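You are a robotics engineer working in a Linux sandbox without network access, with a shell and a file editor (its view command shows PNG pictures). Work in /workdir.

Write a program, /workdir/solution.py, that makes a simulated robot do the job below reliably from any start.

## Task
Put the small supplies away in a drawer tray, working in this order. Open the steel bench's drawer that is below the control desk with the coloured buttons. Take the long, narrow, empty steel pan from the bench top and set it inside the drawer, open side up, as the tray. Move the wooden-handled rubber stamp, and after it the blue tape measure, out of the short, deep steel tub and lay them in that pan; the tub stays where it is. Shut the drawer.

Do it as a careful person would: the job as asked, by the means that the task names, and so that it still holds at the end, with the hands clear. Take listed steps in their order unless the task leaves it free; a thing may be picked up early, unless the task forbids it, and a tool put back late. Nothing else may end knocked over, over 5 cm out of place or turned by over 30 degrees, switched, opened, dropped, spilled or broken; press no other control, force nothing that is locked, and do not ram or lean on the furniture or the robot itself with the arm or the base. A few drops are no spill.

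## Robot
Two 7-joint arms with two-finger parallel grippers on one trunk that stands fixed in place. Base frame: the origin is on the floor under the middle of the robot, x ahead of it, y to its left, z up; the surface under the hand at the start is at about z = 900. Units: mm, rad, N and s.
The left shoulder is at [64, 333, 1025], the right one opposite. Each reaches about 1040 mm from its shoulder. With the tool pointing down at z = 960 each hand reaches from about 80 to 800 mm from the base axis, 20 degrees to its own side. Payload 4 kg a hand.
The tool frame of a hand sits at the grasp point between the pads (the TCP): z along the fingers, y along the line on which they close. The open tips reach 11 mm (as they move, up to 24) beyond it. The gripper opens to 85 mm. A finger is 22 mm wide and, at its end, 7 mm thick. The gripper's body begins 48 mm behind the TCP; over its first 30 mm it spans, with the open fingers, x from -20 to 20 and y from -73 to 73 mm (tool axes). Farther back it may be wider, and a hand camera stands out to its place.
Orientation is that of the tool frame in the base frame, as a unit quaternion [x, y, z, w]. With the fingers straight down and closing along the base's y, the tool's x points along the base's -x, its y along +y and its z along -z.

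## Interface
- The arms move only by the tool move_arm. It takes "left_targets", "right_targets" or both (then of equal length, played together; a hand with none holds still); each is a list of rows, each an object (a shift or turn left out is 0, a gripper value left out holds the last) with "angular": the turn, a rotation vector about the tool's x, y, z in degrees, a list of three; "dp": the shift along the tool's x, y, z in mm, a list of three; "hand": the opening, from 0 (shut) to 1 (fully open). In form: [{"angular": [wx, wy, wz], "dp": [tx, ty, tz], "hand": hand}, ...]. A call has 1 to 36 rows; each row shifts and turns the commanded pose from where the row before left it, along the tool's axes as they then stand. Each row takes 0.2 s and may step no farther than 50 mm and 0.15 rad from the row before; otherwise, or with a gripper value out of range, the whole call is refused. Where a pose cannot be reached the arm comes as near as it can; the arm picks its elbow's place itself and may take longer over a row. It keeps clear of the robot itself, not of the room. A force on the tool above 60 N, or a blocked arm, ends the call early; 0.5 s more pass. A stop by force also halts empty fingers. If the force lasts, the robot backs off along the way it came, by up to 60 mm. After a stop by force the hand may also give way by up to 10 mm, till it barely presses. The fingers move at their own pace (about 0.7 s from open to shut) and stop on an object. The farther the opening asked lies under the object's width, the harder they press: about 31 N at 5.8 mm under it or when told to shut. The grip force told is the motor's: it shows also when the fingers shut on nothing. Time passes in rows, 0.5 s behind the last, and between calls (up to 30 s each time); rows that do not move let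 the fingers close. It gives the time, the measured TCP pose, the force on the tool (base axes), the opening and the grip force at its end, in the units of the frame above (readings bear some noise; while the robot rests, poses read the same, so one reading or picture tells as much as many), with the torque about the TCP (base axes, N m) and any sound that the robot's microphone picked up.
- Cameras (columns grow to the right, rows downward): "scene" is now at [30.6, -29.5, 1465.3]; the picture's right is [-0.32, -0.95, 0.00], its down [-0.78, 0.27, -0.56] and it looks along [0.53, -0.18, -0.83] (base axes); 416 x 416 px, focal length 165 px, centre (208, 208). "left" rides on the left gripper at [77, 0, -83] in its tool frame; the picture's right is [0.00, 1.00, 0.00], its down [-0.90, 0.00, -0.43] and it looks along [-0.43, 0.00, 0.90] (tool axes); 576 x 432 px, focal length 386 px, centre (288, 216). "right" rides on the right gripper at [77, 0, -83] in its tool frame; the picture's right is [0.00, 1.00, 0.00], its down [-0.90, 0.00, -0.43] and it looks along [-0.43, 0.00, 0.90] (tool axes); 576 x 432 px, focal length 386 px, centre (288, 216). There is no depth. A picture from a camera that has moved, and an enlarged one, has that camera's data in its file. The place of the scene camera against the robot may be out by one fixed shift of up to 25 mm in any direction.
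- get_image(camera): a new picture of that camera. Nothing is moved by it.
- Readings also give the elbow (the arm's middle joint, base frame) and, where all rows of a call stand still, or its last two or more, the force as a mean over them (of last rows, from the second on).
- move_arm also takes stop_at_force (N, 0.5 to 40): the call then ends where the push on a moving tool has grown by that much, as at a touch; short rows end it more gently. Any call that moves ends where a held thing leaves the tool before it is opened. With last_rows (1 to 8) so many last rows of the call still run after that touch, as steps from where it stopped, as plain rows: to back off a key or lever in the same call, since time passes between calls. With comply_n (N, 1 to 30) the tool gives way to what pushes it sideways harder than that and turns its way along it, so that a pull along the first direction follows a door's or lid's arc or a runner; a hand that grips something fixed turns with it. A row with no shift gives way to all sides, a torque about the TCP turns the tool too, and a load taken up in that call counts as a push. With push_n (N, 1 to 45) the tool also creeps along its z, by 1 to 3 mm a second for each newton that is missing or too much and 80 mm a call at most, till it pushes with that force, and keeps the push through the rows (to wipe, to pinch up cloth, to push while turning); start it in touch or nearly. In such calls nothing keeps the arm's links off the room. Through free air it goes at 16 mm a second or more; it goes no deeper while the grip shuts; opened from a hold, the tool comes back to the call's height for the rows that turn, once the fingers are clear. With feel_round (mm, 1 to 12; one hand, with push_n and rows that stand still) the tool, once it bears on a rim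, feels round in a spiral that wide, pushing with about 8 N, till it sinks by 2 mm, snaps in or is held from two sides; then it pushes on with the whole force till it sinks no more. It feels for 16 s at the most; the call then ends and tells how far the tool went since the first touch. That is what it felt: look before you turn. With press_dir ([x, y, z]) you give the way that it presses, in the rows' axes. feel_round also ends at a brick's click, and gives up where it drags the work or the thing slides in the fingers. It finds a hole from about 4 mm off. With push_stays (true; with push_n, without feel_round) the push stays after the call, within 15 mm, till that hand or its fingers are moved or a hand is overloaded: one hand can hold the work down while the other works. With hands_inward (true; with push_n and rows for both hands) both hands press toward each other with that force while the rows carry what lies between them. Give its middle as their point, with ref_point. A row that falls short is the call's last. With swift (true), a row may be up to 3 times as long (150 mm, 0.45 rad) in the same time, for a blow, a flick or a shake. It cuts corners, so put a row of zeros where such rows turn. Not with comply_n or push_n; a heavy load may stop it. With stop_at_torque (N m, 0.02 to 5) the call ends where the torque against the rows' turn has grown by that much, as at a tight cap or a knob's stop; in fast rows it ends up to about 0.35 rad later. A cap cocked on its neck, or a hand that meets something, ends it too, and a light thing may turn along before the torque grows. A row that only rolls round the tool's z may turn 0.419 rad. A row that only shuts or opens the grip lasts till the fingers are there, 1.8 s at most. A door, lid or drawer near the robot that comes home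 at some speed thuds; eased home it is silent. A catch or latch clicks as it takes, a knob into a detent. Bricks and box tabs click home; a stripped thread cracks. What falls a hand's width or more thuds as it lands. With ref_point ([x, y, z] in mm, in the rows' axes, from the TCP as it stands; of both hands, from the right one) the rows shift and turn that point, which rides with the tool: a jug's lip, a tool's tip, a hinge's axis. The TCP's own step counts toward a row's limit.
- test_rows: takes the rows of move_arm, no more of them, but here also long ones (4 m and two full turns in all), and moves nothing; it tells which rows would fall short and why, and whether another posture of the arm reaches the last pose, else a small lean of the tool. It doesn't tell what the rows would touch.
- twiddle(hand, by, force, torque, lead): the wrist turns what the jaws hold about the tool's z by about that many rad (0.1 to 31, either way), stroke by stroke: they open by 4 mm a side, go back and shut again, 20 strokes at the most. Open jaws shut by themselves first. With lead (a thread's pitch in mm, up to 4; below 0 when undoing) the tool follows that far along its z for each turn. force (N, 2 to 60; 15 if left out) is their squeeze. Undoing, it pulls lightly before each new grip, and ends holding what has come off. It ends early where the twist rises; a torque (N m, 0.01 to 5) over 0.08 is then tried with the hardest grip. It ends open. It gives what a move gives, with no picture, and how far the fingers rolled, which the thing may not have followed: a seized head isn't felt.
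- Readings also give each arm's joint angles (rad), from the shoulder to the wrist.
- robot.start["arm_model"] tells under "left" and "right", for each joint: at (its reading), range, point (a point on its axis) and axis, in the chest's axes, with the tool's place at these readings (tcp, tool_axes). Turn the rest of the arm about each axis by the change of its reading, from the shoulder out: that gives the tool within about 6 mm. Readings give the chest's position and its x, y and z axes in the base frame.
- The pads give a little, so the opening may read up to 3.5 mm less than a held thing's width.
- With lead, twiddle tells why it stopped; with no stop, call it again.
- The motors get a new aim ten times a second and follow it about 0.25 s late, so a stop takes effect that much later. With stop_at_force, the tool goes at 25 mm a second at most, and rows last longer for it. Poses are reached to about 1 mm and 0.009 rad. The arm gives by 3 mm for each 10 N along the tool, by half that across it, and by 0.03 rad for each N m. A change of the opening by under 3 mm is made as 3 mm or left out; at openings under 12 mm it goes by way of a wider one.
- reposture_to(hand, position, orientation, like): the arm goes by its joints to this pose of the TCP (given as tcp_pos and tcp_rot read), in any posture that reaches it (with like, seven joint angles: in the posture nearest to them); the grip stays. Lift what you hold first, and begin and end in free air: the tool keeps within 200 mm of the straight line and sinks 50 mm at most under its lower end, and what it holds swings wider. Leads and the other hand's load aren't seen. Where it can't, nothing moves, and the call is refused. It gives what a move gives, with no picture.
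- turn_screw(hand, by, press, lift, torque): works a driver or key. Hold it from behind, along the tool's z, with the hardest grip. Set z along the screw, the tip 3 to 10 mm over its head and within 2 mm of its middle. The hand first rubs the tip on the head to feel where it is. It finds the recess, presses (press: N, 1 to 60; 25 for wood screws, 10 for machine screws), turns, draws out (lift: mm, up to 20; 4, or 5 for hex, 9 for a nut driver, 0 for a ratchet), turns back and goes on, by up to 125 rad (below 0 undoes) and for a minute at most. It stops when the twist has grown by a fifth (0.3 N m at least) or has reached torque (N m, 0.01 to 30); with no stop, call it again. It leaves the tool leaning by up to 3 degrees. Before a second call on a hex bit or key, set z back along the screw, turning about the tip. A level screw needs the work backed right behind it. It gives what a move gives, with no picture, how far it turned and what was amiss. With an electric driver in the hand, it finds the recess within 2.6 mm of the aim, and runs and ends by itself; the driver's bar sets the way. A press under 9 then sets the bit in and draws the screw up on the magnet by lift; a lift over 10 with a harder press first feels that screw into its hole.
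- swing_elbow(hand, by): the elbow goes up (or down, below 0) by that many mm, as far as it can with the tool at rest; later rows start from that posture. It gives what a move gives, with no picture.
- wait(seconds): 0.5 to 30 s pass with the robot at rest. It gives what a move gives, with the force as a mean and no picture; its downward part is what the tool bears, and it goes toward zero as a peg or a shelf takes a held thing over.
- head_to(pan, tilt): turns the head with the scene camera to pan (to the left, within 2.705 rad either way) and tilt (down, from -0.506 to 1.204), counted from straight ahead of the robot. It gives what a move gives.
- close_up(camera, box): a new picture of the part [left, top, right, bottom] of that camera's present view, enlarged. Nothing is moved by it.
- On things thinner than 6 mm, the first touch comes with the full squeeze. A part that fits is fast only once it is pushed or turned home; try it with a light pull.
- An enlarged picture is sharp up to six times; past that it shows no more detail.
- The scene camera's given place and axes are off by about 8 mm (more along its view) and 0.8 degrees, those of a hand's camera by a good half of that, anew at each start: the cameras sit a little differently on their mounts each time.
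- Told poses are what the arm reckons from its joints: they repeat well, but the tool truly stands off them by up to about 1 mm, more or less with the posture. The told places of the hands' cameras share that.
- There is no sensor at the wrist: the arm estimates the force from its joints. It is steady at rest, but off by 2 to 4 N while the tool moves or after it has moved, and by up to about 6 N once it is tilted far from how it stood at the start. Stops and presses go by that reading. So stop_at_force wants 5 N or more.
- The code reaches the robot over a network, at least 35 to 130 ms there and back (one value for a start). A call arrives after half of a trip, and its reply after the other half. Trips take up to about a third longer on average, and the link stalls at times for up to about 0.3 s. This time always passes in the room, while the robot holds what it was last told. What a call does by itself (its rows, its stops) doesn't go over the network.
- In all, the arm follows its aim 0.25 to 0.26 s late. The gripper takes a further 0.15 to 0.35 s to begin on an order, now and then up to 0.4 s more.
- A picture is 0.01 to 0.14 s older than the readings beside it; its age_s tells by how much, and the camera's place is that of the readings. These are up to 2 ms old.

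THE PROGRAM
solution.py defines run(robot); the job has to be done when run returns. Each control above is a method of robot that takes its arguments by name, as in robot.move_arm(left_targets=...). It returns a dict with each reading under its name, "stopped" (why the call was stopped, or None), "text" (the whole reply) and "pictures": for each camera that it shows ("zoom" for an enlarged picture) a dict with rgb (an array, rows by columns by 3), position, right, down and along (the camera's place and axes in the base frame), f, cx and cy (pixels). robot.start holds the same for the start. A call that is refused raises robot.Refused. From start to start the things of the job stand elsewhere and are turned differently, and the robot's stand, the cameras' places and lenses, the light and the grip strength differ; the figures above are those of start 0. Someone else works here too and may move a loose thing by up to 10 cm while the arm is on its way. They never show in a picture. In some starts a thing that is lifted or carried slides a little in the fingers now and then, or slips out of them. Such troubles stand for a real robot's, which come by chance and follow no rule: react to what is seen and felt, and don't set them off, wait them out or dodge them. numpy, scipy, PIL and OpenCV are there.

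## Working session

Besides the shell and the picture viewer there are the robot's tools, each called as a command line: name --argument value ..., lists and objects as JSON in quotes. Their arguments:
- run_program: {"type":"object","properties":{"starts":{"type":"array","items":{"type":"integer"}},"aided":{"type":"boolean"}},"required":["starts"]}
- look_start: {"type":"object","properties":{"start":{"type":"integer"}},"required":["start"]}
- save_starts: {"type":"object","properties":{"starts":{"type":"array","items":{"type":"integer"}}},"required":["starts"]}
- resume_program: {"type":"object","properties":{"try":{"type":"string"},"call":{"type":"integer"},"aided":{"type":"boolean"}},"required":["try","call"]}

Start 0 reads:
t: 0.0
left_tcp_pos: [376.2, 2.7, 1241.5]
left_tcp_rot: [0.0, 1.0, -0.001, 0.001]
left_force: [0.0, 0.0, 0.0]
left_ft_torque: [0.0, 0.0, 0.0]
left_gripper_width: 85.1
left_grasp_force: 0.1
left_joint angles: [0.922, 0.428, 0.283, 0.674, -0.131, 2.049, 2.417]
left_elbow: [171.1, 193.1, 1406.8]
right_tcp_pos: [452.5, -433.5, 1121.3]
right_tcp_rot: [-0.001, 1.0, 0.0, 0.001]
right_force: [0.0, 0.0, 0.0]
right_ft_torque: [0.0, 0.0, 0.0]
right_gripper_width: 85.1
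right_grasp_force: 0.1
right_joint angles: [0.391, 0.269, 0.897, 1.391, -0.209, 1.58, -2.653]
right_elbow: [171.0, -293.0, 1429.2]
chest position: [-0.0, -0.1, 1024.8]
chest axes: [[1.0, 0.0002, 0.0], [-0.0002, 1.0, 0.0], [0.0, 0.0, 1.0]]
head pan, tilt: [-0.328, 0.972]
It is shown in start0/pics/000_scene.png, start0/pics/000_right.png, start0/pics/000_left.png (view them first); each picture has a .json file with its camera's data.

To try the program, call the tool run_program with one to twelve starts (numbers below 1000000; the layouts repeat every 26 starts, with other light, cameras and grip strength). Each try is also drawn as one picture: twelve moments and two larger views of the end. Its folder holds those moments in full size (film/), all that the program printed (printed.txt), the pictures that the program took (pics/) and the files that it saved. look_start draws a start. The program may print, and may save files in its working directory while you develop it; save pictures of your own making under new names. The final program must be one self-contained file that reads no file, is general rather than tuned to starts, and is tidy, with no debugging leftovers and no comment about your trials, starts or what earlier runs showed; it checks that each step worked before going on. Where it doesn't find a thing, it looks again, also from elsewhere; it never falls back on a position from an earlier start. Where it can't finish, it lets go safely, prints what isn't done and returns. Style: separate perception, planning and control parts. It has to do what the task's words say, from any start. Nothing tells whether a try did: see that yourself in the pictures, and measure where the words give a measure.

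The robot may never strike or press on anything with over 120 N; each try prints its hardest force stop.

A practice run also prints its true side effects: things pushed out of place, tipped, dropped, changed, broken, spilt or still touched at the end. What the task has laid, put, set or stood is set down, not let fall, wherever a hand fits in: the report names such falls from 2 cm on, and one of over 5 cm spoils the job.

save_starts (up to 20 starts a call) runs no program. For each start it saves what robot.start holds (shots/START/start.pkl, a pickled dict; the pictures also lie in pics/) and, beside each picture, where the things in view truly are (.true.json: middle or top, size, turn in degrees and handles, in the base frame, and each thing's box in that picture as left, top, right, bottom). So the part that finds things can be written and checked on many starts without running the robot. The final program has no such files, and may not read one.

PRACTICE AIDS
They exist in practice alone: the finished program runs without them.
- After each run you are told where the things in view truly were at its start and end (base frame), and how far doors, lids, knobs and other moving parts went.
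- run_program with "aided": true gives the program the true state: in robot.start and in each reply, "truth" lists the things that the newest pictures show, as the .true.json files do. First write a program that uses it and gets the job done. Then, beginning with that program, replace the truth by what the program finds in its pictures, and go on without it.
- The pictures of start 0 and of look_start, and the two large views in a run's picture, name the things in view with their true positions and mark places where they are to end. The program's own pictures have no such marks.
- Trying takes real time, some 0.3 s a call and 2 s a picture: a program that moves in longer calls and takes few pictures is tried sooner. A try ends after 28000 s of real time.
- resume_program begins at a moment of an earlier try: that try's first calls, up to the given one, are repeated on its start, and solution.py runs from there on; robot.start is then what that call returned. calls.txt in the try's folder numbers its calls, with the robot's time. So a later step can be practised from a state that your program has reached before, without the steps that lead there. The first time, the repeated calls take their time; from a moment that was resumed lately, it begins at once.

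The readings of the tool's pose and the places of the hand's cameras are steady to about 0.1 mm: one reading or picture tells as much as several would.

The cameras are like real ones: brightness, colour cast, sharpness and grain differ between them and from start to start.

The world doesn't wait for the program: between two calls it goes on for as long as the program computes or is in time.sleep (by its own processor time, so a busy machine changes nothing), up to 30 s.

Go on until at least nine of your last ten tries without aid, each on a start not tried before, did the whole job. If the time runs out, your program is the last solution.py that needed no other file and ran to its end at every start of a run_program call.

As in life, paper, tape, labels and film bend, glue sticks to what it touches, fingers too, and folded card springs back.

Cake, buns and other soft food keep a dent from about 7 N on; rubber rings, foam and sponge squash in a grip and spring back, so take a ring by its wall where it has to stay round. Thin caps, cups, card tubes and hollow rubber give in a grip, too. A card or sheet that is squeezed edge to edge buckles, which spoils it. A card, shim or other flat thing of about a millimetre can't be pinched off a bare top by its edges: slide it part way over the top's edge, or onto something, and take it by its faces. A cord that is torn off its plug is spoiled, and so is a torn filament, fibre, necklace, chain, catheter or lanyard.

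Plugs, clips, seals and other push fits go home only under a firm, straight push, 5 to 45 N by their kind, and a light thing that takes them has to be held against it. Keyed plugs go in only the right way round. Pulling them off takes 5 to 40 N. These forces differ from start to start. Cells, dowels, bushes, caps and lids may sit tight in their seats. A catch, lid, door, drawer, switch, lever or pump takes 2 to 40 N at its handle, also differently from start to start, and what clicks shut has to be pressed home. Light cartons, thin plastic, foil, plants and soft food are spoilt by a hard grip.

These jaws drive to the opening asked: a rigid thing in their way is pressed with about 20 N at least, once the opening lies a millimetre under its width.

```bash
cd /workdir; ls -laR . | head -50; cat start0/pics/*.json; nproc; python3 -c "import cv2, scipy, numpy; print(cv2.__version__, scipy.__version__, numpy.__version__)"; pip list 2>/dev/null
```

```text
.:
total 16
drwxr-xr-x  4 agent agent 4096 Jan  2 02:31 .
drwxr-xr-x 22 root  root  4096 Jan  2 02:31 ..
drwxr-xr-x  2 agent agent 4096 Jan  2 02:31 pics
drwxr-xr-x  3 agent agent 4096 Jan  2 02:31 start0

./pics:
total 8
drwxr-xr-x 2 agent agent 4096 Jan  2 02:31 .
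drwxr-xr-x 4 agent agent 4096 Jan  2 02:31 ..

./start0:
total 12
drwxr-xr-x 3 agent agent 4096 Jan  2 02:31 .
drwxr-xr-x 4 agent agent 4096 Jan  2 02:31 ..
drwxr-xr-x 2 agent agent 4096 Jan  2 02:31 pics

./start0/pics:
total 992
drwxr-xr-x 2 agent agent   4096 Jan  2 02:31 .
drwxr-xr-x 3 agent agent   4096 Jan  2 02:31 ..
-rw-r--r-- 1 agent agent    190 Jan  1  1970 000_left.json
-rw-r--r-- 1 agent agent 322177 Jan  1  1970 000_left.png
-rw-r--r-- 1 agent agent    193 Jan  1  1970 000_right.json
-rw-r--r-- 1 agent agent 352170 Jan  1  1970 000_right.png
-rw-r--r-- 1 agent agent    194 Jan  1  1970 000_scene.json
-rw-r--r-- 1 agent agent 318882 Jan  1  1970 000_scene.png
{"position": [298.7, 3.0, 1326.1], "right": [-0.0009, 1.0, 0.0008], "down": [0.9023, 0.0005, 0.4311], "along": [0.4311, 0.001, -0.9023], "f": 386.1, "cx": 288.0, "cy": 216.0, "age_s": 0.026}{"position": [376.9, -432.3, 1204.7], "right": [-0.0026, 1.0, 0.002], "down": [0.9021, 0.0015, 0.4314], "along": [0.4314, 0.0029, -0.9021], "f": 386.1, "cx": 288.0, "cy": 216.0, "age_s": 0.019}{"position": [30.6, -29.5, 1465.3], "right": [-0.322, -0.9467, 0.0], "down": [-0.7817, 0.2659, -0.5641], "along": [0.5341, -0.1816, -0.8257], "f": 165.4, "cx": 208.0, "cy": 208.0, "age_s": 0.04}2
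4.12.0 1.16.1 2.3.5
```

View /workdir/start0/pics/000_scene.png

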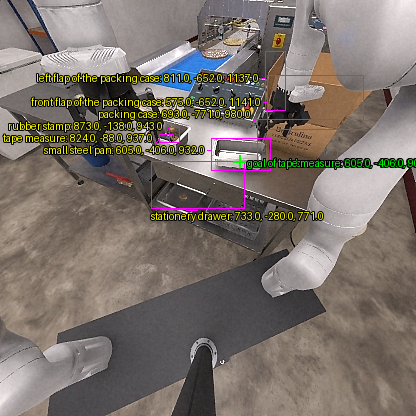

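View /workdir/start0/pics/000_right.png

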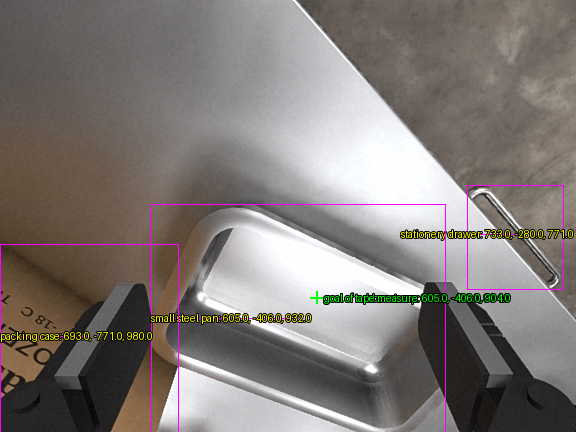

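View /workdir/start0/pics/000_left.png

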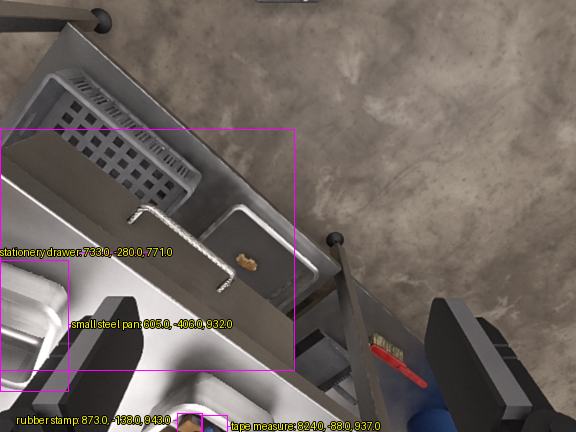

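save_starts --starts '[0,1,2,3,4,5,6,7,8,9,10,11,12,13,14,15,16,17,18,19]'

```text
shots/0: start.pkl, pics/000_scene.true.json, pics/000_right.true.json, pics/000_left.true.json
shots/1: start.pkl, pics/000_scene.true.json, pics/000_right.true.json, pics/000_left.true.json
shots/2: start.pkl, pics/000_scene.true.json, pics/000_right.true.json, pics/000_left.true.json
shots/3: start.pkl, pics/000_scene.true.json, pics/000_right.true.json, pics/000_left.true.json
shots/4: start.pkl, pics/000_scene.true.json, pics/000_right.true.json, pics/000_left.true.json
shots/5: start.pkl, pics/000_scene.true.json, pics/000_right.true.json, pics/000_left.true.json
shots/6: start.pkl, pics/000_scene.true.json, pics/000_right.true.json, pics/000_left.true.json
shots/7: start.pkl, pics/000_scene.true.json, pics/000_right.true.json, pics/000_left.true.json
shots/8: start.pkl, pics/000_scene.true.json, pics/000_right.true.json, pics/000_left.true.json
shots/9: start.pkl, pics/000_scene.true.json, pics/000_right.true.json, pics/000_left.true.json
shots/10: start.pkl, pics/000_scene.true.json, pics/000_right.true.json, pics/000_left.true.json
shots/11: start.pkl, pics/000_scene.true.json, pics/000_right.true.json, pics/000_left.true.json
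shots/12: start.pkl, pics/000_scene.true.json, pics/000_right.true.json, pics/000_left.true.json
shots/13: start.pkl, pics/000_scene.true.json, pics/000_right.true.json, pics/000_left.true.json
shots/14: start.pkl, pics/000_scene.true.json, pics/000_right.true.json, pics/000_left.true.json
shots/15: start.pkl, pics/000_scene.true.json, pics/000_right.true.json, pics/000_left.true.json
shots/16: start.pkl, pics/000_scene.true.json, pics/000_right.true.json, pics/000_left.true.json
shots/17: start.pkl, pics/000_scene.true.json, pics/000_right.true.json, pics/000_left.true.json
shots/18: start.pkl, pics/000_scene.true.json, pics/000_right.true.json, pics/000_left.true.json
shots/19: start.pkl, pics/000_scene.true.json, pics/000_right.true.json, pics/000_left.true.json
```

save_starts --starts '[20,21,22,23,24,25,26,27,28,29,30,31]'

```text
shots/20: start.pkl, pics/000_scene.true.json, pics/000_right.true.json, pics/000_left.true.json
shots/21: start.pkl, pics/000_scene.true.json, pics/000_right.true.json, pics/000_left.true.json
shots/22: start.pkl, pics/000_scene.true.json, pics/000_right.true.json, pics/000_left.true.json
shots/23: start.pkl, pics/000_scene.true.json, pics/000_right.true.json, pics/000_left.true.json
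shots/24: start.pkl, pics/000_scene.true.json, pics/000_right.true.json, pics/000_left.true.json
shots/25: start.pkl, pics/000_scene.true.json, pics/000_right.true.json, pics/000_left.true.json
shots/26: start.pkl, pics/000_scene.true.json, pics/000_right.true.json, pics/000_left.true.json
shots/27: start.pkl, pics/000_scene.true.json, pics/000_right.true.json, pics/000_left.true.json
shots/28: start.pkl, pics/000_scene.true.json, pics/000_right.true.json, pics/000_left.true.json
shots/29: start.pkl, pics/000_scene.true.json, pics/000_right.true.json, pics/000_left.true.json
shots/30: start.pkl, pics/000_scene.true.json, pics/000_right.true.json, pics/000_left.true.json
shots/31: start.pkl, pics/000_scene.true.json, pics/000_right.true.json, pics/000_left.true.json
```

look_start --start 1

```text
t: 0.0
left_tcp_pos: [459.3, 22.8, 1206.6]
left_tcp_rot: [0.0, 1.0, 0.0, 0.0]
left_force: [0.0, 0.0, 0.0]
left_ft_torque: [0.0, 0.0, 0.0]
left_gripper_width: 85.2
left_grasp_force: 0.0
left_joint angles: [0.585, 0.555, -0.201, 0.586, 0.117, 2.005, 2.435]
left_elbow: [246.9, 213.1, 1382.9]
right_tcp_pos: [429.6, -438.1, 1121.7]
right_tcp_rot: [-0.002, 1.0, 0.0, 0.001]
right_force: [0.0, 0.0, 0.0]
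right_ft_torque: [0.0, 0.0, 0.0]
right_gripper_width: 85.2
right_grasp_force: 0.0
right_joint angles: [0.379, 0.199, 0.846, 1.452, -0.148, 1.555, -2.679]
right_elbow: [144.0, -304.0, 1436.0]
chest position: [-0.0, 0.0, 1024.8]
chest axes: [[1.0, 0.0002, 0.0], [-0.0002, 1.0, 0.0], [0.0, 0.0, 1.0]]
head pan, tilt: [-0.44, 0.925]
pictures: runs/003_start1/pics/000_scene.png, runs/003_start1/pics/000_right.png, runs/003_start1/pics/000_left.png
```

View /workdir/runs/003_start1/pics/000_scene.png

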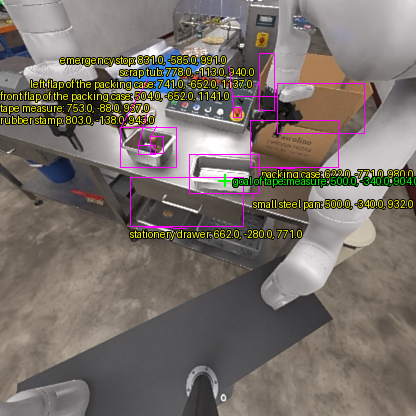

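```bash
cd /workdir; cat > tab.py <<'E'
import json,glob,pickle,numpy as np
for s in range(32):
    T={}
    for f in glob.glob(f'shots/{s}/pics/*.true.json'):
        for t in json.load(open(f))['things']: T[t['name']]=t
    d=T.get('stationery drawer')
    st=pickle.load(open(f'shots/{s}/start.pkl','rb'))
    print(s,'L',st['left_tcp_pos'],'R',st['right_tcp_pos'],st['head pan, tilt'],st['pictures']['scene']['f'],st['pictures']['left']['f'],st['chest position'])
    for n,t in T.items():
        if 'flap' in n or n=='small pan': continue
        print('    ',n,t.get('centre'),t.get('size'),t.get('yaw'),t.get('tilt'),t.get('handles'),t.get('axis'),t.get('now'))
E
python3 tab.py
```

```text
0 L [376.2, 2.7, 1241.5] R [452.5, -433.5, 1121.3] [-0.328, 0.972] 165.4 386.1 [-0.0, -0.1, 1024.8]
     stationery drawer [733.0, -280.0, 771.0] None None None [[598.0, -146.0, 790.0]] [-0.71, 0.71, 0.0] 0.0
     small steel pan [605.0, -406.0, 932.0] [265.0, 162.0, 65.0] 62.0 0 None None None
     rubber stamp [873.0, -138.0, 943.0] [62.0, 32.0, 78.0] -135.0 0 [[873.0, -138.0, 965.0]] None None
     tape measure [824.0, -88.0, 937.0] [72.0, 32.0, 67.0] -135.0 1 None None None
     packing case [693.0, -771.0, 980.0] [312.0, 312.0, 160.0] -135.0 0 None None None
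1 L [459.3, 22.8, 1206.6] R [429.6, -438.1, 1121.7] [-0.44, 0.925] 190.6 386.1 [-0.0, 0.0, 1024.8]
     stationery drawer [662.0, -280.0, 771.0] None None None [[528.0, -146.0, 790.0]] [-0.71, 0.71, 0.0] 0.0
     small steel pan [500.0, -340.0, 932.0] [265.0, 162.0, 65.0] -122.0 0 None None None
     rubber stamp [803.0, -138.0, 943.0] [62.0, 32.0, 78.0] -135.0 0 [[803.0, -138.0, 965.0]] None None
     tape measure [753.0, -88.0, 937.0] [72.0, 32.0, 67.0] -135.0 1 None None None
     packing case [622.0, -771.0, 980.0] [312.0, 312.0, 160.0] -135.0 0 None None None
     scrap tub [778.0, -113.0, 940.0] [200.0, 176.0, 80.0] -135.0 0 None None None
     emergency stop [831.0, -585.0, 991.0] None None None [[829.0, -583.0, 996.0]] [0.3, -0.3, -0.91] 0.0
2 L [360.9, 105.6, 1148.7] R [302.3, -223.7, 1236.4] [-0.295, 0.908] 211.2 386.1 [-0.0, 0.0, 1024.8]
     stationery drawer [662.0, -209.0, 771.0] None None None [[528.0, -75.0, 790.0]] [-0.71, 0.71, 0.0] 0.0
     small steel pan [612.0, -254.0, 932.0] [265.0, 162.0, 65.0] -153.0 0 None None None
     rubber stamp [803.0, -67.0, 943.0] [62.0, 32.0, 78.0] -135.0 0 [[803.0, -67.0, 965.0]] None None
     tape measure [753.0, -18.0, 937.0] [72.0, 32.0, 67.0] -135.0 1 None None None
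3 L [459.6, 25.5, 1194.7] R [333.0, -317.5, 1215.9] [-0.344, 0.899] 158.1 386.1 [-0.1, -0.0, 1024.9]
     stationery drawer [662.0, -280.0, 771.0] None None None [[528.0, -146.0, 790.0]] [-0.71, 0.71, 0.0] 0.0
     small steel pan [458.0, -386.0, 932.0] [265.0, 162.0, 65.0] -139.0 0 None None None
     rubber stamp [803.0, -138.0, 943.0] [62.0, 32.0, 78.0] -135.0 0 [[803.0, -138.0, 965.0]] None None
     tape measure [753.0, -88.0, 937.0] [72.0, 32.0, 67.0] -135.0 1 None None None
     scrap tub [778.0, -113.0, 940.0] [200.0, 176.0, 80.0] -135.0 0 None None None
4 L [372.8, 49.9, 1207.7] R [376.2, -263.7, 1197.8] [-0.405, 0.92] 179.6 386.1 [-0.1, 0.1, 1024.8]
     stationery drawer [697.0, -245.0, 771.0] None None None [[563.0, -110.0, 790.0]] [-0.71, 0.71, 0.0] 0.0
     small steel pan [598.0, -358.0, 932.0] [265.0, 162.0, 65.0] -152.0 0 None None None
     rubber stamp [838.0, -102.0, 943.0] [62.0, 32.0, 78.0] -135.0 0 [[838.0, -102.0, 965.0]] None None
     tape measure [788.0, -53.0, 937.0] [72.0, 32.0, 67.0] -135.0 1 None None None
5 L [368.6, 77.2, 1148.6] R [358.1, -287.8, 1164.3] [-0.375, 0.956] 155.3 386.1 [-0.1, 0.1, 1024.9]
     stationery drawer [627.0, -245.0, 771.0] None None None [[492.0, -110.0, 790.0]] [-0.71, 0.71, 0.0] 0.0
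     small steel pan [687.0, -361.0, 932.0] [265.0, 162.0, 65.0] -64.0 0 None None None
     rubber stamp [767.0, -103.0, 943.0] [62.0, 32.0, 78.0] -135.0 0 [[767.0, -103.0, 965.0]] None None
     tape measure [718.0, -53.0, 937.0] [72.0, 32.0, 67.0] -135.0 1 None None None
6 L [418.4, 190.3, 1121.0] R [439.5, -136.4, 1120.9] [0.094, 0.709] 158.8 386.1 [0.0, -0.1, 1024.7]
     stationery drawer [740.0, 132.0, 771.0] None None None [[605.0, -3.0, 790.0]] [-0.71, -0.71, 0.0] 0.0
     small steel pan [779.0, 132.0, 932.0] [265.0, 162.0, 65.0] -140.0 0 None None None
     rubber stamp [598.0, 272.0, 943.0] [62.0, 32.0, 78.0] -45.0 0 [[598.0, 272.0, 965.0]] None None
     tape measure [548.0, 223.0, 937.0] [72.0, 32.0, 67.0] -45.0 1 None None None
     scrap tub [573.0, 247.0, 940.0] [200.0, 176.0, 80.0] -45.0 0 None None None
7 L [369.5, 71.1, 1206.5] R [347.9, -301.1, 1195.2] [-0.278, 0.838] 185.2 386.1 [-0.1, 0.0, 1025.0]
     stationery drawer [733.0, -280.0, 771.0] None None None [[598.0, -146.0, 790.0]] [-0.71, 0.71, 0.0] 0.0
     small steel pan [638.0, -274.0, 932.0] [265.0, 162.0, 65.0] -46.0 0 None None None
     rubber stamp [873.0, -138.0, 943.0] [62.0, 32.0, 78.0] -135.0 0 [[873.0, -138.0, 965.0]] None None
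     tape measure [824.0, -88.0, 937.0] [72.0, 32.0, 67.0] -135.0 1 None None None
8 L [372.8, 51.4, 1206.2] R [377.7, -261.4, 1183.8] [-0.311, 0.855] 180.1 386.1 [0.1, 0.1, 1025.1]
     stationery drawer [697.0, -245.0, 771.0] None None None [[563.0, -110.0, 790.0]] [-0.71, 0.71, 0.0] 0.0
     small steel pan [715.0, -327.0, 932.0] [265.0, 162.0, 65.0] 155.0 0 None None None
     rubber stamp [838.0, -102.0, 943.0] [62.0, 32.0, 78.0] -135.0 0 [[838.0, -102.0, 965.0]] None None
     tape measure [788.0, -53.0, 937.0] [72.0, 32.0, 67.0] -135.0 1 None None None
9 L [458.8, 31.6, 1149.8] R [340.5, -309.2, 1223.1] [-0.386, 0.916] 202.5 386.1 [0.1, -0.2, 1024.8]
     stationery drawer [697.0, -245.0, 771.0] None None None [[563.0, -110.0, 790.0]] [-0.71, 0.71, 0.0] 0.0
     small steel pan [553.0, -400.0, 932.0] [265.0, 162.0, 65.0] 80.0 0 None None None
     rubber stamp [838.0, -102.0, 943.0] [62.0, 32.0, 78.0] -135.0 0 [[838.0, -102.0, 965.0]] None None
     tape measure [788.0, -53.0, 937.0] [72.0, 32.0, 67.0] -135.0 1 None None None
     scrap tub [813.0, -78.0, 940.0] [200.0, 176.0, 80.0] -135.0 0 None None None
10 L [459.6, -26.1, 1166.5] R [355.4, -411.2, 1161.6] [-0.45, 0.869] 178.2 386.1 [-0.0, 0.0, 1024.7]
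     stationery drawer [697.0, -315.0, 771.0] None None None [[563.0, -181.0, 790.0]] [-0.71, 0.71, 0.0] 0.0
     small steel pan [439.0, -489.0, 932.0] [265.0, 162.0, 65.0] 67.0 0 None None None
     rubber stamp [838.0, -173.0, 943.0] [62.0, 32.0, 78.0] -135.0 0 [[838.0, -173.0, 965.0]] None None
     tape measure [788.0, -123.0, 937.0] [72.0, 32.0, 67.0] -135.0 1 None None None
     scrap tub [813.0, -148.0, 940.0] [200.0, 176.0, 80.0] -135.0 0 None None None
11 L [457.8, 41.4, 1165.6] R [409.0, -359.0, 1121.6] [-0.417, 0.789] 160.0 386.1 [0.0, 0.1, 1024.7]
     stationery drawer [733.0, -280.0, 771.0] None None None [[598.0, -146.0, 790.0]] [-0.71, 0.71, 0.0] 0.0
     small steel pan [511.0, -410.0, 932.0] [265.0, 162.0, 65.0] 33.0 0 None None None
     rubber stamp [873.0, -138.0, 943.0] [62.0, 32.0, 78.0] -135.0 0 [[873.0, -138.0, 965.0]] None None
     tape measure [824.0, -88.0, 937.0] [72.0, 32.0, 67.0] -135.0 1 None None None
12 L [453.6, 78.1, 1121.5] R [301.4, -225.6, 1236.2] [-0.288, 0.97] 164.3 386.1 [-0.0, 0.0, 1024.7]
     stationery drawer [697.0, -245.0, 771.0] None None None [[563.0, -110.0, 790.0]] [-0.71, 0.71, 0.0] 0.0
     small steel pan [700.0, -303.0, 932.0] [265.0, 162.0, 65.0] 137.0 0 None None None
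     rubber stamp [838.0, -102.0, 943.0] [62.0, 32.0, 78.0] -135.0 0 [[838.0, -102.0, 965.0]] None None
     tape measure [788.0, -53.0, 937.0] [72.0, 32.0, 67.0] -135.0 1 None None None
     scrap tub [813.0, -78.0, 940.0] [200.0, 176.0, 80.0] -135.0 0 None None None
13 L [543.4, -1.5, 1121.4] R [376.6, -391.2, 1158.3] [-0.38, 0.927] 190.8 386.1 [0.1, -0.0, 1024.9]
     stationery drawer [733.0, -280.0, 771.0] None None None [[598.0, -146.0, 790.0]] [-0.71, 0.71, 0.0] 0.0
     small steel pan [600.0, -404.0, 932.0] [265.0, 162.0, 65.0] -112.0 0 None None None
     rubber stamp [873.0, -138.0, 943.0] [62.0, 32.0, 78.0] -135.0 0 [[873.0, -138.0, 965.0]] None None
     tape measure [824.0, -88.0, 937.0] [72.0, 32.0, 67.0] -135.0 1 None None None
     scrap tub [849.0, -113.0, 940.0] [200.0, 176.0, 80.0] -135.0 0 None None None
14 L [540.1, 60.4, 1121.0] R [365.8, -278.8, 1168.6] [-0.307, 0.939] 208.4 386.1 [-0.0, -0.1, 1024.7]
     stationery drawer [662.0, -280.0, 771.0] None None None [[528.0, -146.0, 790.0]] [-0.71, 0.71, 0.0] 0.0
     small steel pan [585.0, -272.0, 932.0] [265.0, 162.0, 65.0] -33.0 0 None None None
     rubber stamp [803.0, -138.0, 943.0] [62.0, 32.0, 78.0] -135.0 0 [[803.0, -138.0, 965.0]] None None
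     tape measure [753.0, -88.0, 937.0] [72.0, 32.0, 67.0] -135.0 1 None None None
     scrap tub [778.0, -113.0, 940.0] [200.0, 176.0, 80.0] -135.0 0 None None None
15 L [375.4, 19.6, 1245.4] R [294.8, -233.8, 1235.6] [-0.382, 0.935] 168.9 386.1 [0.2, -0.0, 1024.8]
     stationery drawer [697.0, -315.0, 771.0] None None None [[563.0, -181.0, 790.0]] [-0.71, 0.71, 0.0] 0.0
     small steel pan [641.0, -418.0, 932.0] [265.0, 162.0, 65.0] -125.0 0 None None None
     rubber stamp [838.0, -173.0, 943.0] [62.0, 32.0, 78.0] -135.0 0 [[838.0, -173.0, 965.0]] None None
     tape measure [788.0, -123.0, 937.0] [72.0, 32.0, 67.0] -135.0 1 None None None
16 L [455.4, 65.1, 1151.0] R [468.8, -417.3, 1121.6] [-0.408, 1.0] 159.1 386.1 [-0.1, -0.1, 1025.0]
     stationery drawer [662.0, -280.0, 771.0] None None None [[528.0, -146.0, 790.0]] [-0.71, 0.71, 0.0] 0.0
     small steel pan [528.0, -387.0, 932.0] [265.0, 162.0, 65.0] 92.0 0 None None None
     rubber stamp [803.0, -138.0, 943.0] [62.0, 32.0, 78.0] -135.0 0 [[803.0, -138.0, 965.0]] None None
     tape measure [753.0, -88.0, 937.0] [72.0, 32.0, 67.0] -135.0 1 None None None
     packing case [622.0, -771.0, 980.0] [312.0, 312.0, 160.0] -135.0 0 None None None
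     scrap tub [778.0, -113.0, 940.0] [200.0, 176.0, 80.0] -135.0 0 None None None
17 L [459.1, 21.6, 1155.0] R [443.0, -444.5, 1120.9] [-0.469, 1.007] 215.3 386.1 [-0.0, -0.0, 1024.8]
     stationery drawer [662.0, -280.0, 771.0] None None None [[528.0, -146.0, 790.0]] [-0.71, 0.71, 0.0] 0.0
     small steel pan [474.0, -400.0, 932.0] [265.0, 162.0, 65.0] -88.0 0 None None None
     rubber stamp [803.0, -138.0, 943.0] [62.0, 32.0, 78.0] -135.0 0 [[803.0, -138.0, 965.0]] None None
     tape measure [753.0, -88.0, 937.0] [72.0, 32.0, 67.0] -135.0 1 None None None
     packing case [622.0, -771.0, 980.0] [312.0, 312.0, 160.0] -135.0 0 None None None
     scrap tub [778.0, -113.0, 940.0] [200.0, 176.0, 80.0] -135.0 0 None None None
     emergency stop [831.0, -585.0, 991.0] None None None [[829.0, -583.0, 996.0]] [0.3, -0.3, -0.91] 0.0
18 L [450.4, 92.2, 1121.5] R [312.2, -209.9, 1218.9] [-0.325, 0.908] 208.7 386.1 [0.1, 0.1, 1024.9]
     stationery drawer [697.0, -245.0, 771.0] None None None [[563.0, -110.0, 790.0]] [-0.71, 0.71, 0.0] 0.0
     small steel pan [625.0, -287.0, 932.0] [265.0, 162.0, 65.0] -51.0 0 None None None
     rubber stamp [838.0, -102.0, 943.0] [62.0, 32.0, 78.0] -135.0 0 [[838.0, -102.0, 965.0]] None None
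     tape measure [788.0, -53.0, 937.0] [72.0, 32.0, 67.0] -135.0 1 None None None
     scrap tub [813.0, -78.0, 940.0] [200.0, 176.0, 80.0] -135.0 0 None None None
19 L [456.3, 55.8, 1151.0] R [384.9, -252.8, 1173.2] [-0.239, 0.941] 181.1 386.1 [0.1, -0.0, 1024.8]
     stationery drawer [662.0, -209.0, 771.0] None None None [[528.0, -75.0, 790.0]] [-0.71, 0.71, 0.0] 0.0
     small steel pan [564.0, -358.0, 932.0] [265.0, 162.0, 65.0] 61.0 0 None None None
     rubber stamp [803.0, -67.0, 943.0] [62.0, 32.0, 78.0] -135.0 0 [[803.0, -67.0, 965.0]] None None
     tape measure [753.0, -17.0, 937.0] [72.0, 32.0, 67.0] -135.0 1 None None None
     scrap tub [778.0, -42.0, 940.0] [200.0, 176.0, 80.0] -135.0 0 None None None
20 L [409.7, 209.3, 1121.3] R [349.3, -140.3, 1164.9] [0.072, 0.78] 180.7 386.1 [-0.1, -0.1, 1024.8]
     stationery drawer [810.0, 132.0, 771.0] None None None [[676.0, -3.0, 790.0]] [-0.71, -0.71, 0.0] 0.0
     small steel pan [834.0, 64.0, 932.0] [265.0, 162.0, 65.0] -28.0 0 None None None
     rubber stamp [668.0, 273.0, 943.0] [62.0, 32.0, 78.0] -45.0 0 [[668.0, 273.0, 965.0]] None None
     tape measure [619.0, 223.0, 937.0] [72.0, 32.0, 67.0] -45.0 1 None None None
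     scrap tub [643.0, 248.0, 940.0] [200.0, 176.0, 80.0] -45.0 0 None None None
21 L [459.5, 12.0, 1153.5] R [380.2, -388.5, 1165.5] [-0.284, 0.833] 155.3 386.1 [-0.1, 0.1, 1024.9]
     stationery drawer [697.0, -245.0, 771.0] None None None [[563.0, -110.0, 790.0]] [-0.71, 0.71, 0.0] 0.0
     small steel pan [488.0, -434.0, 932.0] [265.0, 162.0, 65.0] 139.0 0 None None None
     rubber stamp [838.0, -102.0, 943.0] [62.0, 32.0, 78.0] -135.0 0 [[838.0, -102.0, 965.0]] None None
     tape measure [788.0, -53.0, 937.0] [72.0, 32.0, 67.0] -135.0 1 None None None
     scrap tub [813.0, -78.0, 940.0] [200.0, 176.0, 80.0] -135.0 0 None None None
22 L [359.3, 113.6, 1159.3] R [412.1, -204.5, 1146.2] [-0.304, 0.944] 213.8 386.1 [0.0, -0.0, 1024.8]
     stationery drawer [662.0, -209.0, 771.0] None None None [[528.0, -75.0, 790.0]] [-0.71, 0.71, 0.0] 0.0
     small steel pan [567.0, -225.0, 932.0] [265.0, 162.0, 65.0] -48.0 0 None None None
     rubber stamp [803.0, -67.0, 943.0] [62.0, 32.0, 78.0] -135.0 0 [[803.0, -67.0, 965.0]] None None
     tape measure [753.0, -17.0, 937.0] [72.0, 32.0, 67.0] -135.0 1 None None None
23 L [458.9, 23.8, 1180.4] R [377.8, -261.9, 1148.9] [-0.262, 0.972] 207.1 386.1 [0.0, 0.0, 1024.8]
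     stationery drawer [662.0, -280.0, 771.0] None None None [[528.0, -146.0, 790.0]] [-0.71, 0.71, 0.0] 0.0
     small steel pan [603.0, -319.0, 932.0] [265.0, 162.0, 65.0] 118.0 0 None None None
     rubber stamp [803.0, -138.0, 943.0] [62.0, 32.0, 78.0] -135.0 0 [[803.0, -138.0, 965.0]] None None
     tape measure [753.0, -88.0, 937.0] [72.0, 32.0, 67.0] -135.0 1 None None None
     scrap tub [778.0, -113.0, 940.0] [200.0, 176.0, 80.0] -135.0 0 None None None
24 L [374.0, -42.6, 1121.4] R [394.5, -375.0, 1169.1] [-0.522, 0.92] 191.8 386.1 [-0.0, -0.2, 1024.9]
     stationery drawer [697.0, -315.0, 771.0] None None None [[563.0, -181.0, 790.0]] [-0.71, 0.71, 0.0] 0.0
     small steel pan [410.0, -518.0, 932.0] [265.0, 162.0, 65.0] -166.0 0 None None None
     rubber stamp [838.0, -173.0, 943.0] [62.0, 32.0, 78.0] -135.0 0 [[838.0, -173.0, 965.0]] None None
25 L [459.8, 10.2, 1203.2] R [390.7, -376.9, 1120.7] [-0.508, 0.983] 183.9 386.1 [-0.1, 0.1, 1024.9]
     stationery drawer [697.0, -315.0, 771.0] None None None [[563.0, -181.0, 790.0]] [-0.71, 0.71, 0.0] 0.0
     small steel pan [414.0, -518.0, 932.0] [265.0, 162.0, 65.0] 148.0 0 None None None
     rubber stamp [838.0, -173.0, 943.0] [62.0, 32.0, 78.0] -135.0 0 [[838.0, -173.0, 965.0]] None None
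     tape measure [788.0, -123.0, 937.0] [72.0, 32.0, 67.0] -135.0 1 None None None
26 L [455.5, 58.0, 1186.2] R [309.4, -213.2, 1216.5] [-0.36, 0.922] 187.2 386.1 [-0.1, -0.0, 1024.8]
     stationery drawer [733.0, -280.0, 771.0] None None None [[598.0, -146.0, 790.0]] [-0.71, 0.71, 0.0] 0.0
     small steel pan [605.0, -406.0, 932.0] [265.0, 162.0, 65.0] 62.0 0 None None None
     rubber stamp [873.0, -138.0, 943.0] [62.0, 32.0, 78.0] -135.0 0 [[873.0, -138.0, 965.0]] None None
     tape measure [824.0, -88.0, 937.0] [72.0, 32.0, 67.0] -135.0 1 None None None
27 L [459.7, 9.7, 1145.5] R [361.0, -285.7, 1195.4] [-0.454, 0.997] 171.6 386.1 [-0.1, 0.1, 1024.8]
     stationery drawer [662.0, -280.0, 771.0] None None None [[528.0, -146.0, 790.0]] [-0.71, 0.71, 0.0] 0.0
     small steel pan [500.0, -340.0, 932.0] [265.0, 162.0, 65.0] -122.0 0 None None None
     rubber stamp [803.0, -138.0, 943.0] [62.0, 32.0, 78.0] -135.0 0 [[803.0, -138.0, 965.0]] None None
     tape measure [753.0, -88.0, 937.0] [72.0, 32.0, 67.0] -135.0 1 None None None
     scrap tub [778.0, -113.0, 940.0] [200.0, 176.0, 80.0] -135.0 0 None None None
28 L [439.6, 134.3, 1120.9] R [376.5, -263.1, 1197.7] [-0.183, 0.951] 180.1 386.1 [0.1, 0.0, 1024.7]
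     stationery drawer [662.0, -209.0, 771.0] None None None [[528.0, -75.0, 790.0]] [-0.71, 0.71, 0.0] 0.0
     small steel pan [612.0, -254.0, 932.0] [265.0, 162.0, 65.0] -153.0 0 None None None
     rubber stamp [803.0, -67.0, 943.0] [62.0, 32.0, 78.0] -135.0 0 [[803.0, -67.0, 965.0]] None None
     tape measure [753.0, -17.0, 937.0] [72.0, 32.0, 67.0] -135.0 1 None None None
     scrap tub [778.0, -42.0, 940.0] [200.0, 176.0, 80.0] -135.0 0 None None None
29 L [458.4, 36.2, 1142.2] R [356.5, -290.2, 1208.5] [-0.45, 0.935] 171.0 386.1 [0.1, 0.1, 1024.9]
     stationery drawer [662.0, -280.0, 771.0] None None None [[528.0, -146.0, 790.0]] [-0.71, 0.71, 0.0] 0.0
     small steel pan [458.0, -386.0, 932.0] [265.0, 162.0, 65.0] -139.0 0 None None None
     rubber stamp [803.0, -138.0, 943.0] [62.0, 32.0, 78.0] -135.0 0 [[803.0, -138.0, 965.0]] None None
     tape measure [753.0, -88.0, 937.0] [72.0, 32.0, 67.0] -135.0 1 None None None
     scrap tub [778.0, -113.0, 940.0] [200.0, 176.0, 80.0] -135.0 0 None None None
30 L [374.8, 30.1, 1221.3] R [336.2, -313.4, 1199.3] [-0.284, 0.86] 208.7 386.1 [0.0, -0.0, 1024.8]
     stationery drawer [697.0, -245.0, 771.0] None None None [[563.0, -110.0, 790.0]] [-0.71, 0.71, 0.0] 0.0
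     small steel pan [598.0, -358.0, 932.0] [265.0, 162.0, 65.0] -152.0 0 None None None
     rubber stamp [838.0, -102.0, 943.0] [62.0, 32.0, 78.0] -135.0 0 [[838.0, -102.0, 965.0]] None None
     tape measure [788.0, -53.0, 937.0] [72.0, 32.0, 67.0] -135.0 1 None None None
31 L [458.4, 34.7, 1192.5] R [342.3, -306.6, 1180.2] [-0.372, 0.885] 179.2 386.1 [0.0, -0.0, 1024.9]
     stationery drawer [627.0, -245.0, 771.0] None None None [[492.0, -110.0, 790.0]] [-0.71, 0.71, 0.0] 0.0
     small steel pan [687.0, -361.0, 932.0] [265.0, 162.0, 65.0] -64.0 0 None None None
     rubber stamp [767.0, -102.0, 943.0] [62.0, 32.0, 78.0] -135.0 0 [[767.0, -102.0, 965.0]] None None
     tape measure [718.0, -53.0, 937.0] [72.0, 32.0, 67.0] -135.0 1 None None None
     scrap tub [742.0, -78.0, 940.0] [200.0, 176.0, 80.0] -135.0 0 None None None
```

```bash
cd /workdir; mkdir -p v; cat > mont.py <<'E'
import sys,cv2,numpy as np
def mont(ims,cols,out,scale=1):
    ims=[cv2.resize(i,None,fx=scale,fy=scale,interpolation=cv2.INTER_CUBIC if scale>1 else cv2.INTER_AREA) for i in ims]
    h=max(i.shape[0] for i in ims);w=max(i.shape[1] for i in ims)
    rows=(len(ims)+cols-1)//cols
    M=np.zeros((rows*h,cols*w,3),np.uint8)
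    for k,i in enumerate(ims):
        M[k//cols*h:k//cols*h+i.shape[0],k%cols*w:k%cols*w+i.shape[1]]=i
    cv2.imwrite(out,M)
if __name__=='__main__':
    out,cols,scale=sys.argv[1],int(sys.argv[2]),float(sys.argv[3])
    mont([cv2.imread(f) for f in sys.argv[4:]],cols,out,scale)
E
python3 mont.py v/a.png 4 1 $(for i in 0 1 2 3 4 5 6 7 8 9 10 11; do echo shots/$i/pics/000_scene.png; done)
```

```text
(no output)
```

View /workdir/v/a.png

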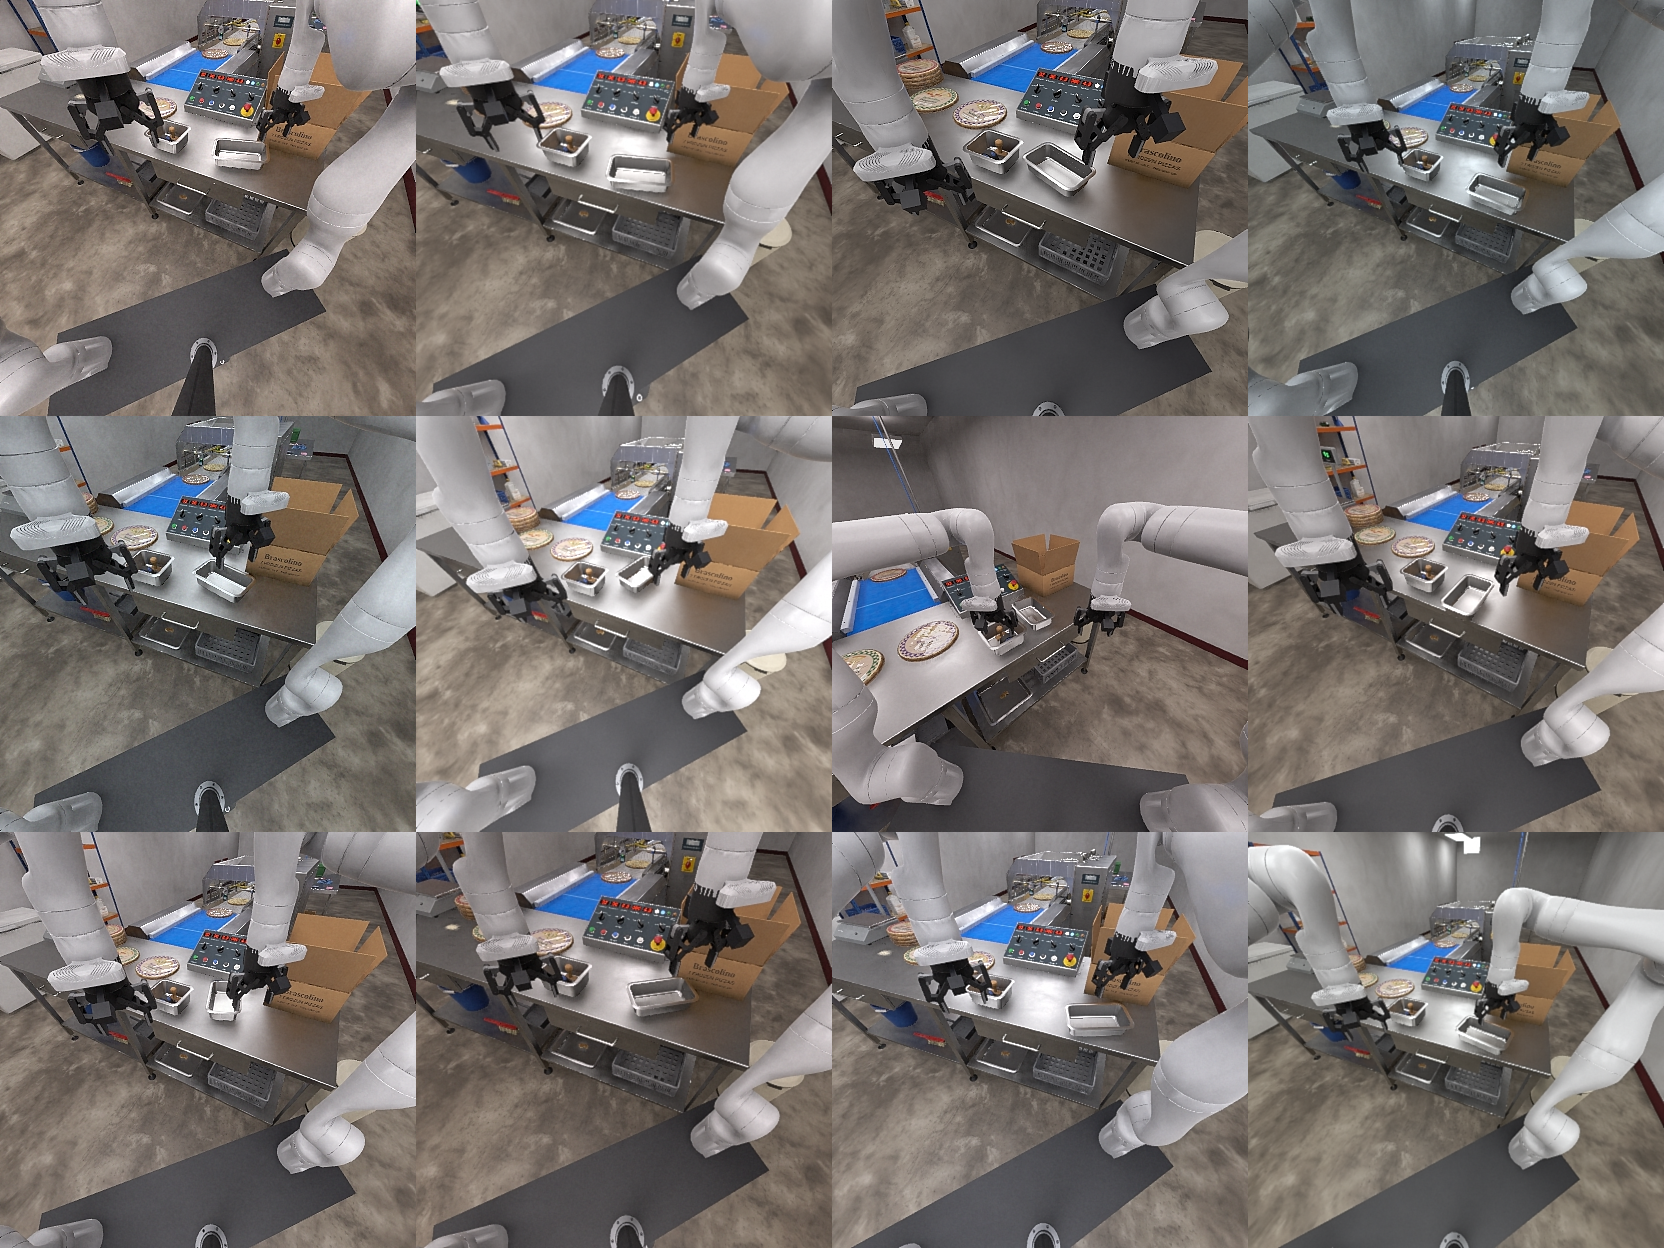

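```bash
cd /workdir; mkdir -p dev; cat > dev/xlib.py <<'E'
import numpy as np, pickle, cv2
from scipy.spatial.transform import Rotation as Rot
Z=np.array([0,0,1.])
def unit(v):
    v=np.asarray(v,float); return v/np.linalg.norm(v)
def frame(z,y):
    z=unit(z); y=unit(np.asarray(y,float)-z*np.dot(y,z)); return np.column_stack([np.cross(y,z),y,z])
def down(yaw,tilt=0,tdir=None):
    """yaw: heading of -x tool (deg)"""
    a=np.radians(yaw); R=frame(-Z,[-np.sin(a),np.cos(a),0])
    if tilt:
        t=np.radians(yaw if tdir is None else tdir)
        R=Rot.from_rotvec(np.radians(tilt)*np.array([np.sin(t),-np.cos(t),0])).as_matrix()@R
    return R
class X:
    def __init__(s,robot):
        s.r=robot; s.last=dict(robot.start); s.n=0; s.truth={}; s.note(robot.start); s.shots=[]
    def note(s,r):
        s.last.update(r)
        for t in r.get('truth',[]) or []:
            if isinstance(t,dict): s.truth[t['name']]=t
        return r
    def pose(s,h):
        return np.array(s.last[h+'_tcp_pos']),Rot.from_quat(s.last[h+'_tcp_rot']).as_matrix()
    def rows(s,h,p,R,step=40,astep=0.13,grip=None):
        p0,R0=s.pose(h); R=R0 if R is None else R
        rv=Rot.from_matrix(R0.T@R).as_rotvec(); d=np.asarray(p,float)-p0
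        n=max(1,int(np.ceil(max(np.linalg.norm(d)/step,np.linalg.norm(rv)/astep))))
        out=[]
        for i in range(n):
            Ri=R0@Rot.from_rotvec(rv*i/n).as_matrix()
            row={'dp':(Ri.T@d/n).tolist(),'angular':np.degrees(rv/n).tolist()}
            if grip is not None: row['hand']=grip/85
            out.append(row)
        return out
    def go(s,h,p,R=None,step=40,grip=None,**kw):
        rows=s.rows(h,p,R,step,grip=grip)
        for i in range(0,len(rows),36):
            r=s.note(s.r.move_arm(**{h+'_targets':rows[i:i+36]},**kw))
            if r['stopped']: break
        q,Q=s.pose(h)
        print(h,'go',np.round(p),'err',np.round(q-p,1),'rot',0 if R is None else round(Rot.from_matrix(Q.T@R).magnitude(),3),'F',r[h+'_force'],'w',r[h+'_gripper_width'],'q',r[h+'_joint angles'],'t',r['t'],r['stopped'])
        return r
    def grip(s,h,w):
        r=s.note(s.r.move_arm(**{h+'_targets':[{'hand':w/85}]}))
        print(h,'grip',w,r[h+'_gripper_width'],r[h+'_grasp_force'],r[h+'_force'],r['t']); return r
    def shot(s,c,name='',box=None):
        r=s.note(s.r.get_image(camera=c) if box is None else s.r.close_up(camera=c,box=box))
        p=r['pictures'][c if box is None else 'zoom']
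        d=dict(p); d['cam']=c; d['truth']=r.get('truth'); d['state']={k:v for k,v in s.last.items() if k not in('pictures','truth','text')}
        pickle.dump(d,open(f'x{s.n:02d}_{name}.pkl','wb')); cv2.imwrite(f'x{s.n:02d}_{name}.png',p['rgb'][...,::-1]); s.n+=1
        return p
E
cat > dev/e1.py <<'E'
def run(robot):
    x=X(robot)
    print(type(robot.start['truth']), str(robot.start['truth'])[:300])
    d=x.truth['stationery drawer']; H=np.array(d['handles'][0]); n=unit(d['axis']); u=np.cross(n,Z)
    print(H,n,u)
    r=robot.test_rows(right_targets=[{'dp':[-500,0,0]},{'dp':[0,0,100]}]); print({k:v for k,v in r.items()})
    r=x.go('left',[300,450,1300],down(0)); print(r.keys(), r['pictures'].keys()); print(r['text'])
    x.go('right',[300,-550,1300],down(0))
    x.shot('scene','scene')
    x.shot('scene','zoom',[130,50,330,250])
    x.shot('scene','zoom',[170,60,280,140])
    x.go('right',[500,-300,1250],down(-0,15))
    x.shot('right','top')
    x.go('right',[600,-250,1200],down(20,15))
    x.shot('right','top')
    x.go('right',[300,-450,1300],down(0))
    x.go('left',H+n*250+Z*250,down(-45,15))
    x.shot('left','front')
    x.go('left',H+n*150+Z*50,down(-45,45))
    x.shot('left','front')
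    x.go('left',H+n*80+Z*0,down(-45,60))
    x.shot('left','front')
    x.go('left',H+n*60+Z*200,down(-45,0))
    x.shot('left','front')
E
cat dev/xlib.py dev/e1.py > solution.py
```

```text
(no output)
```

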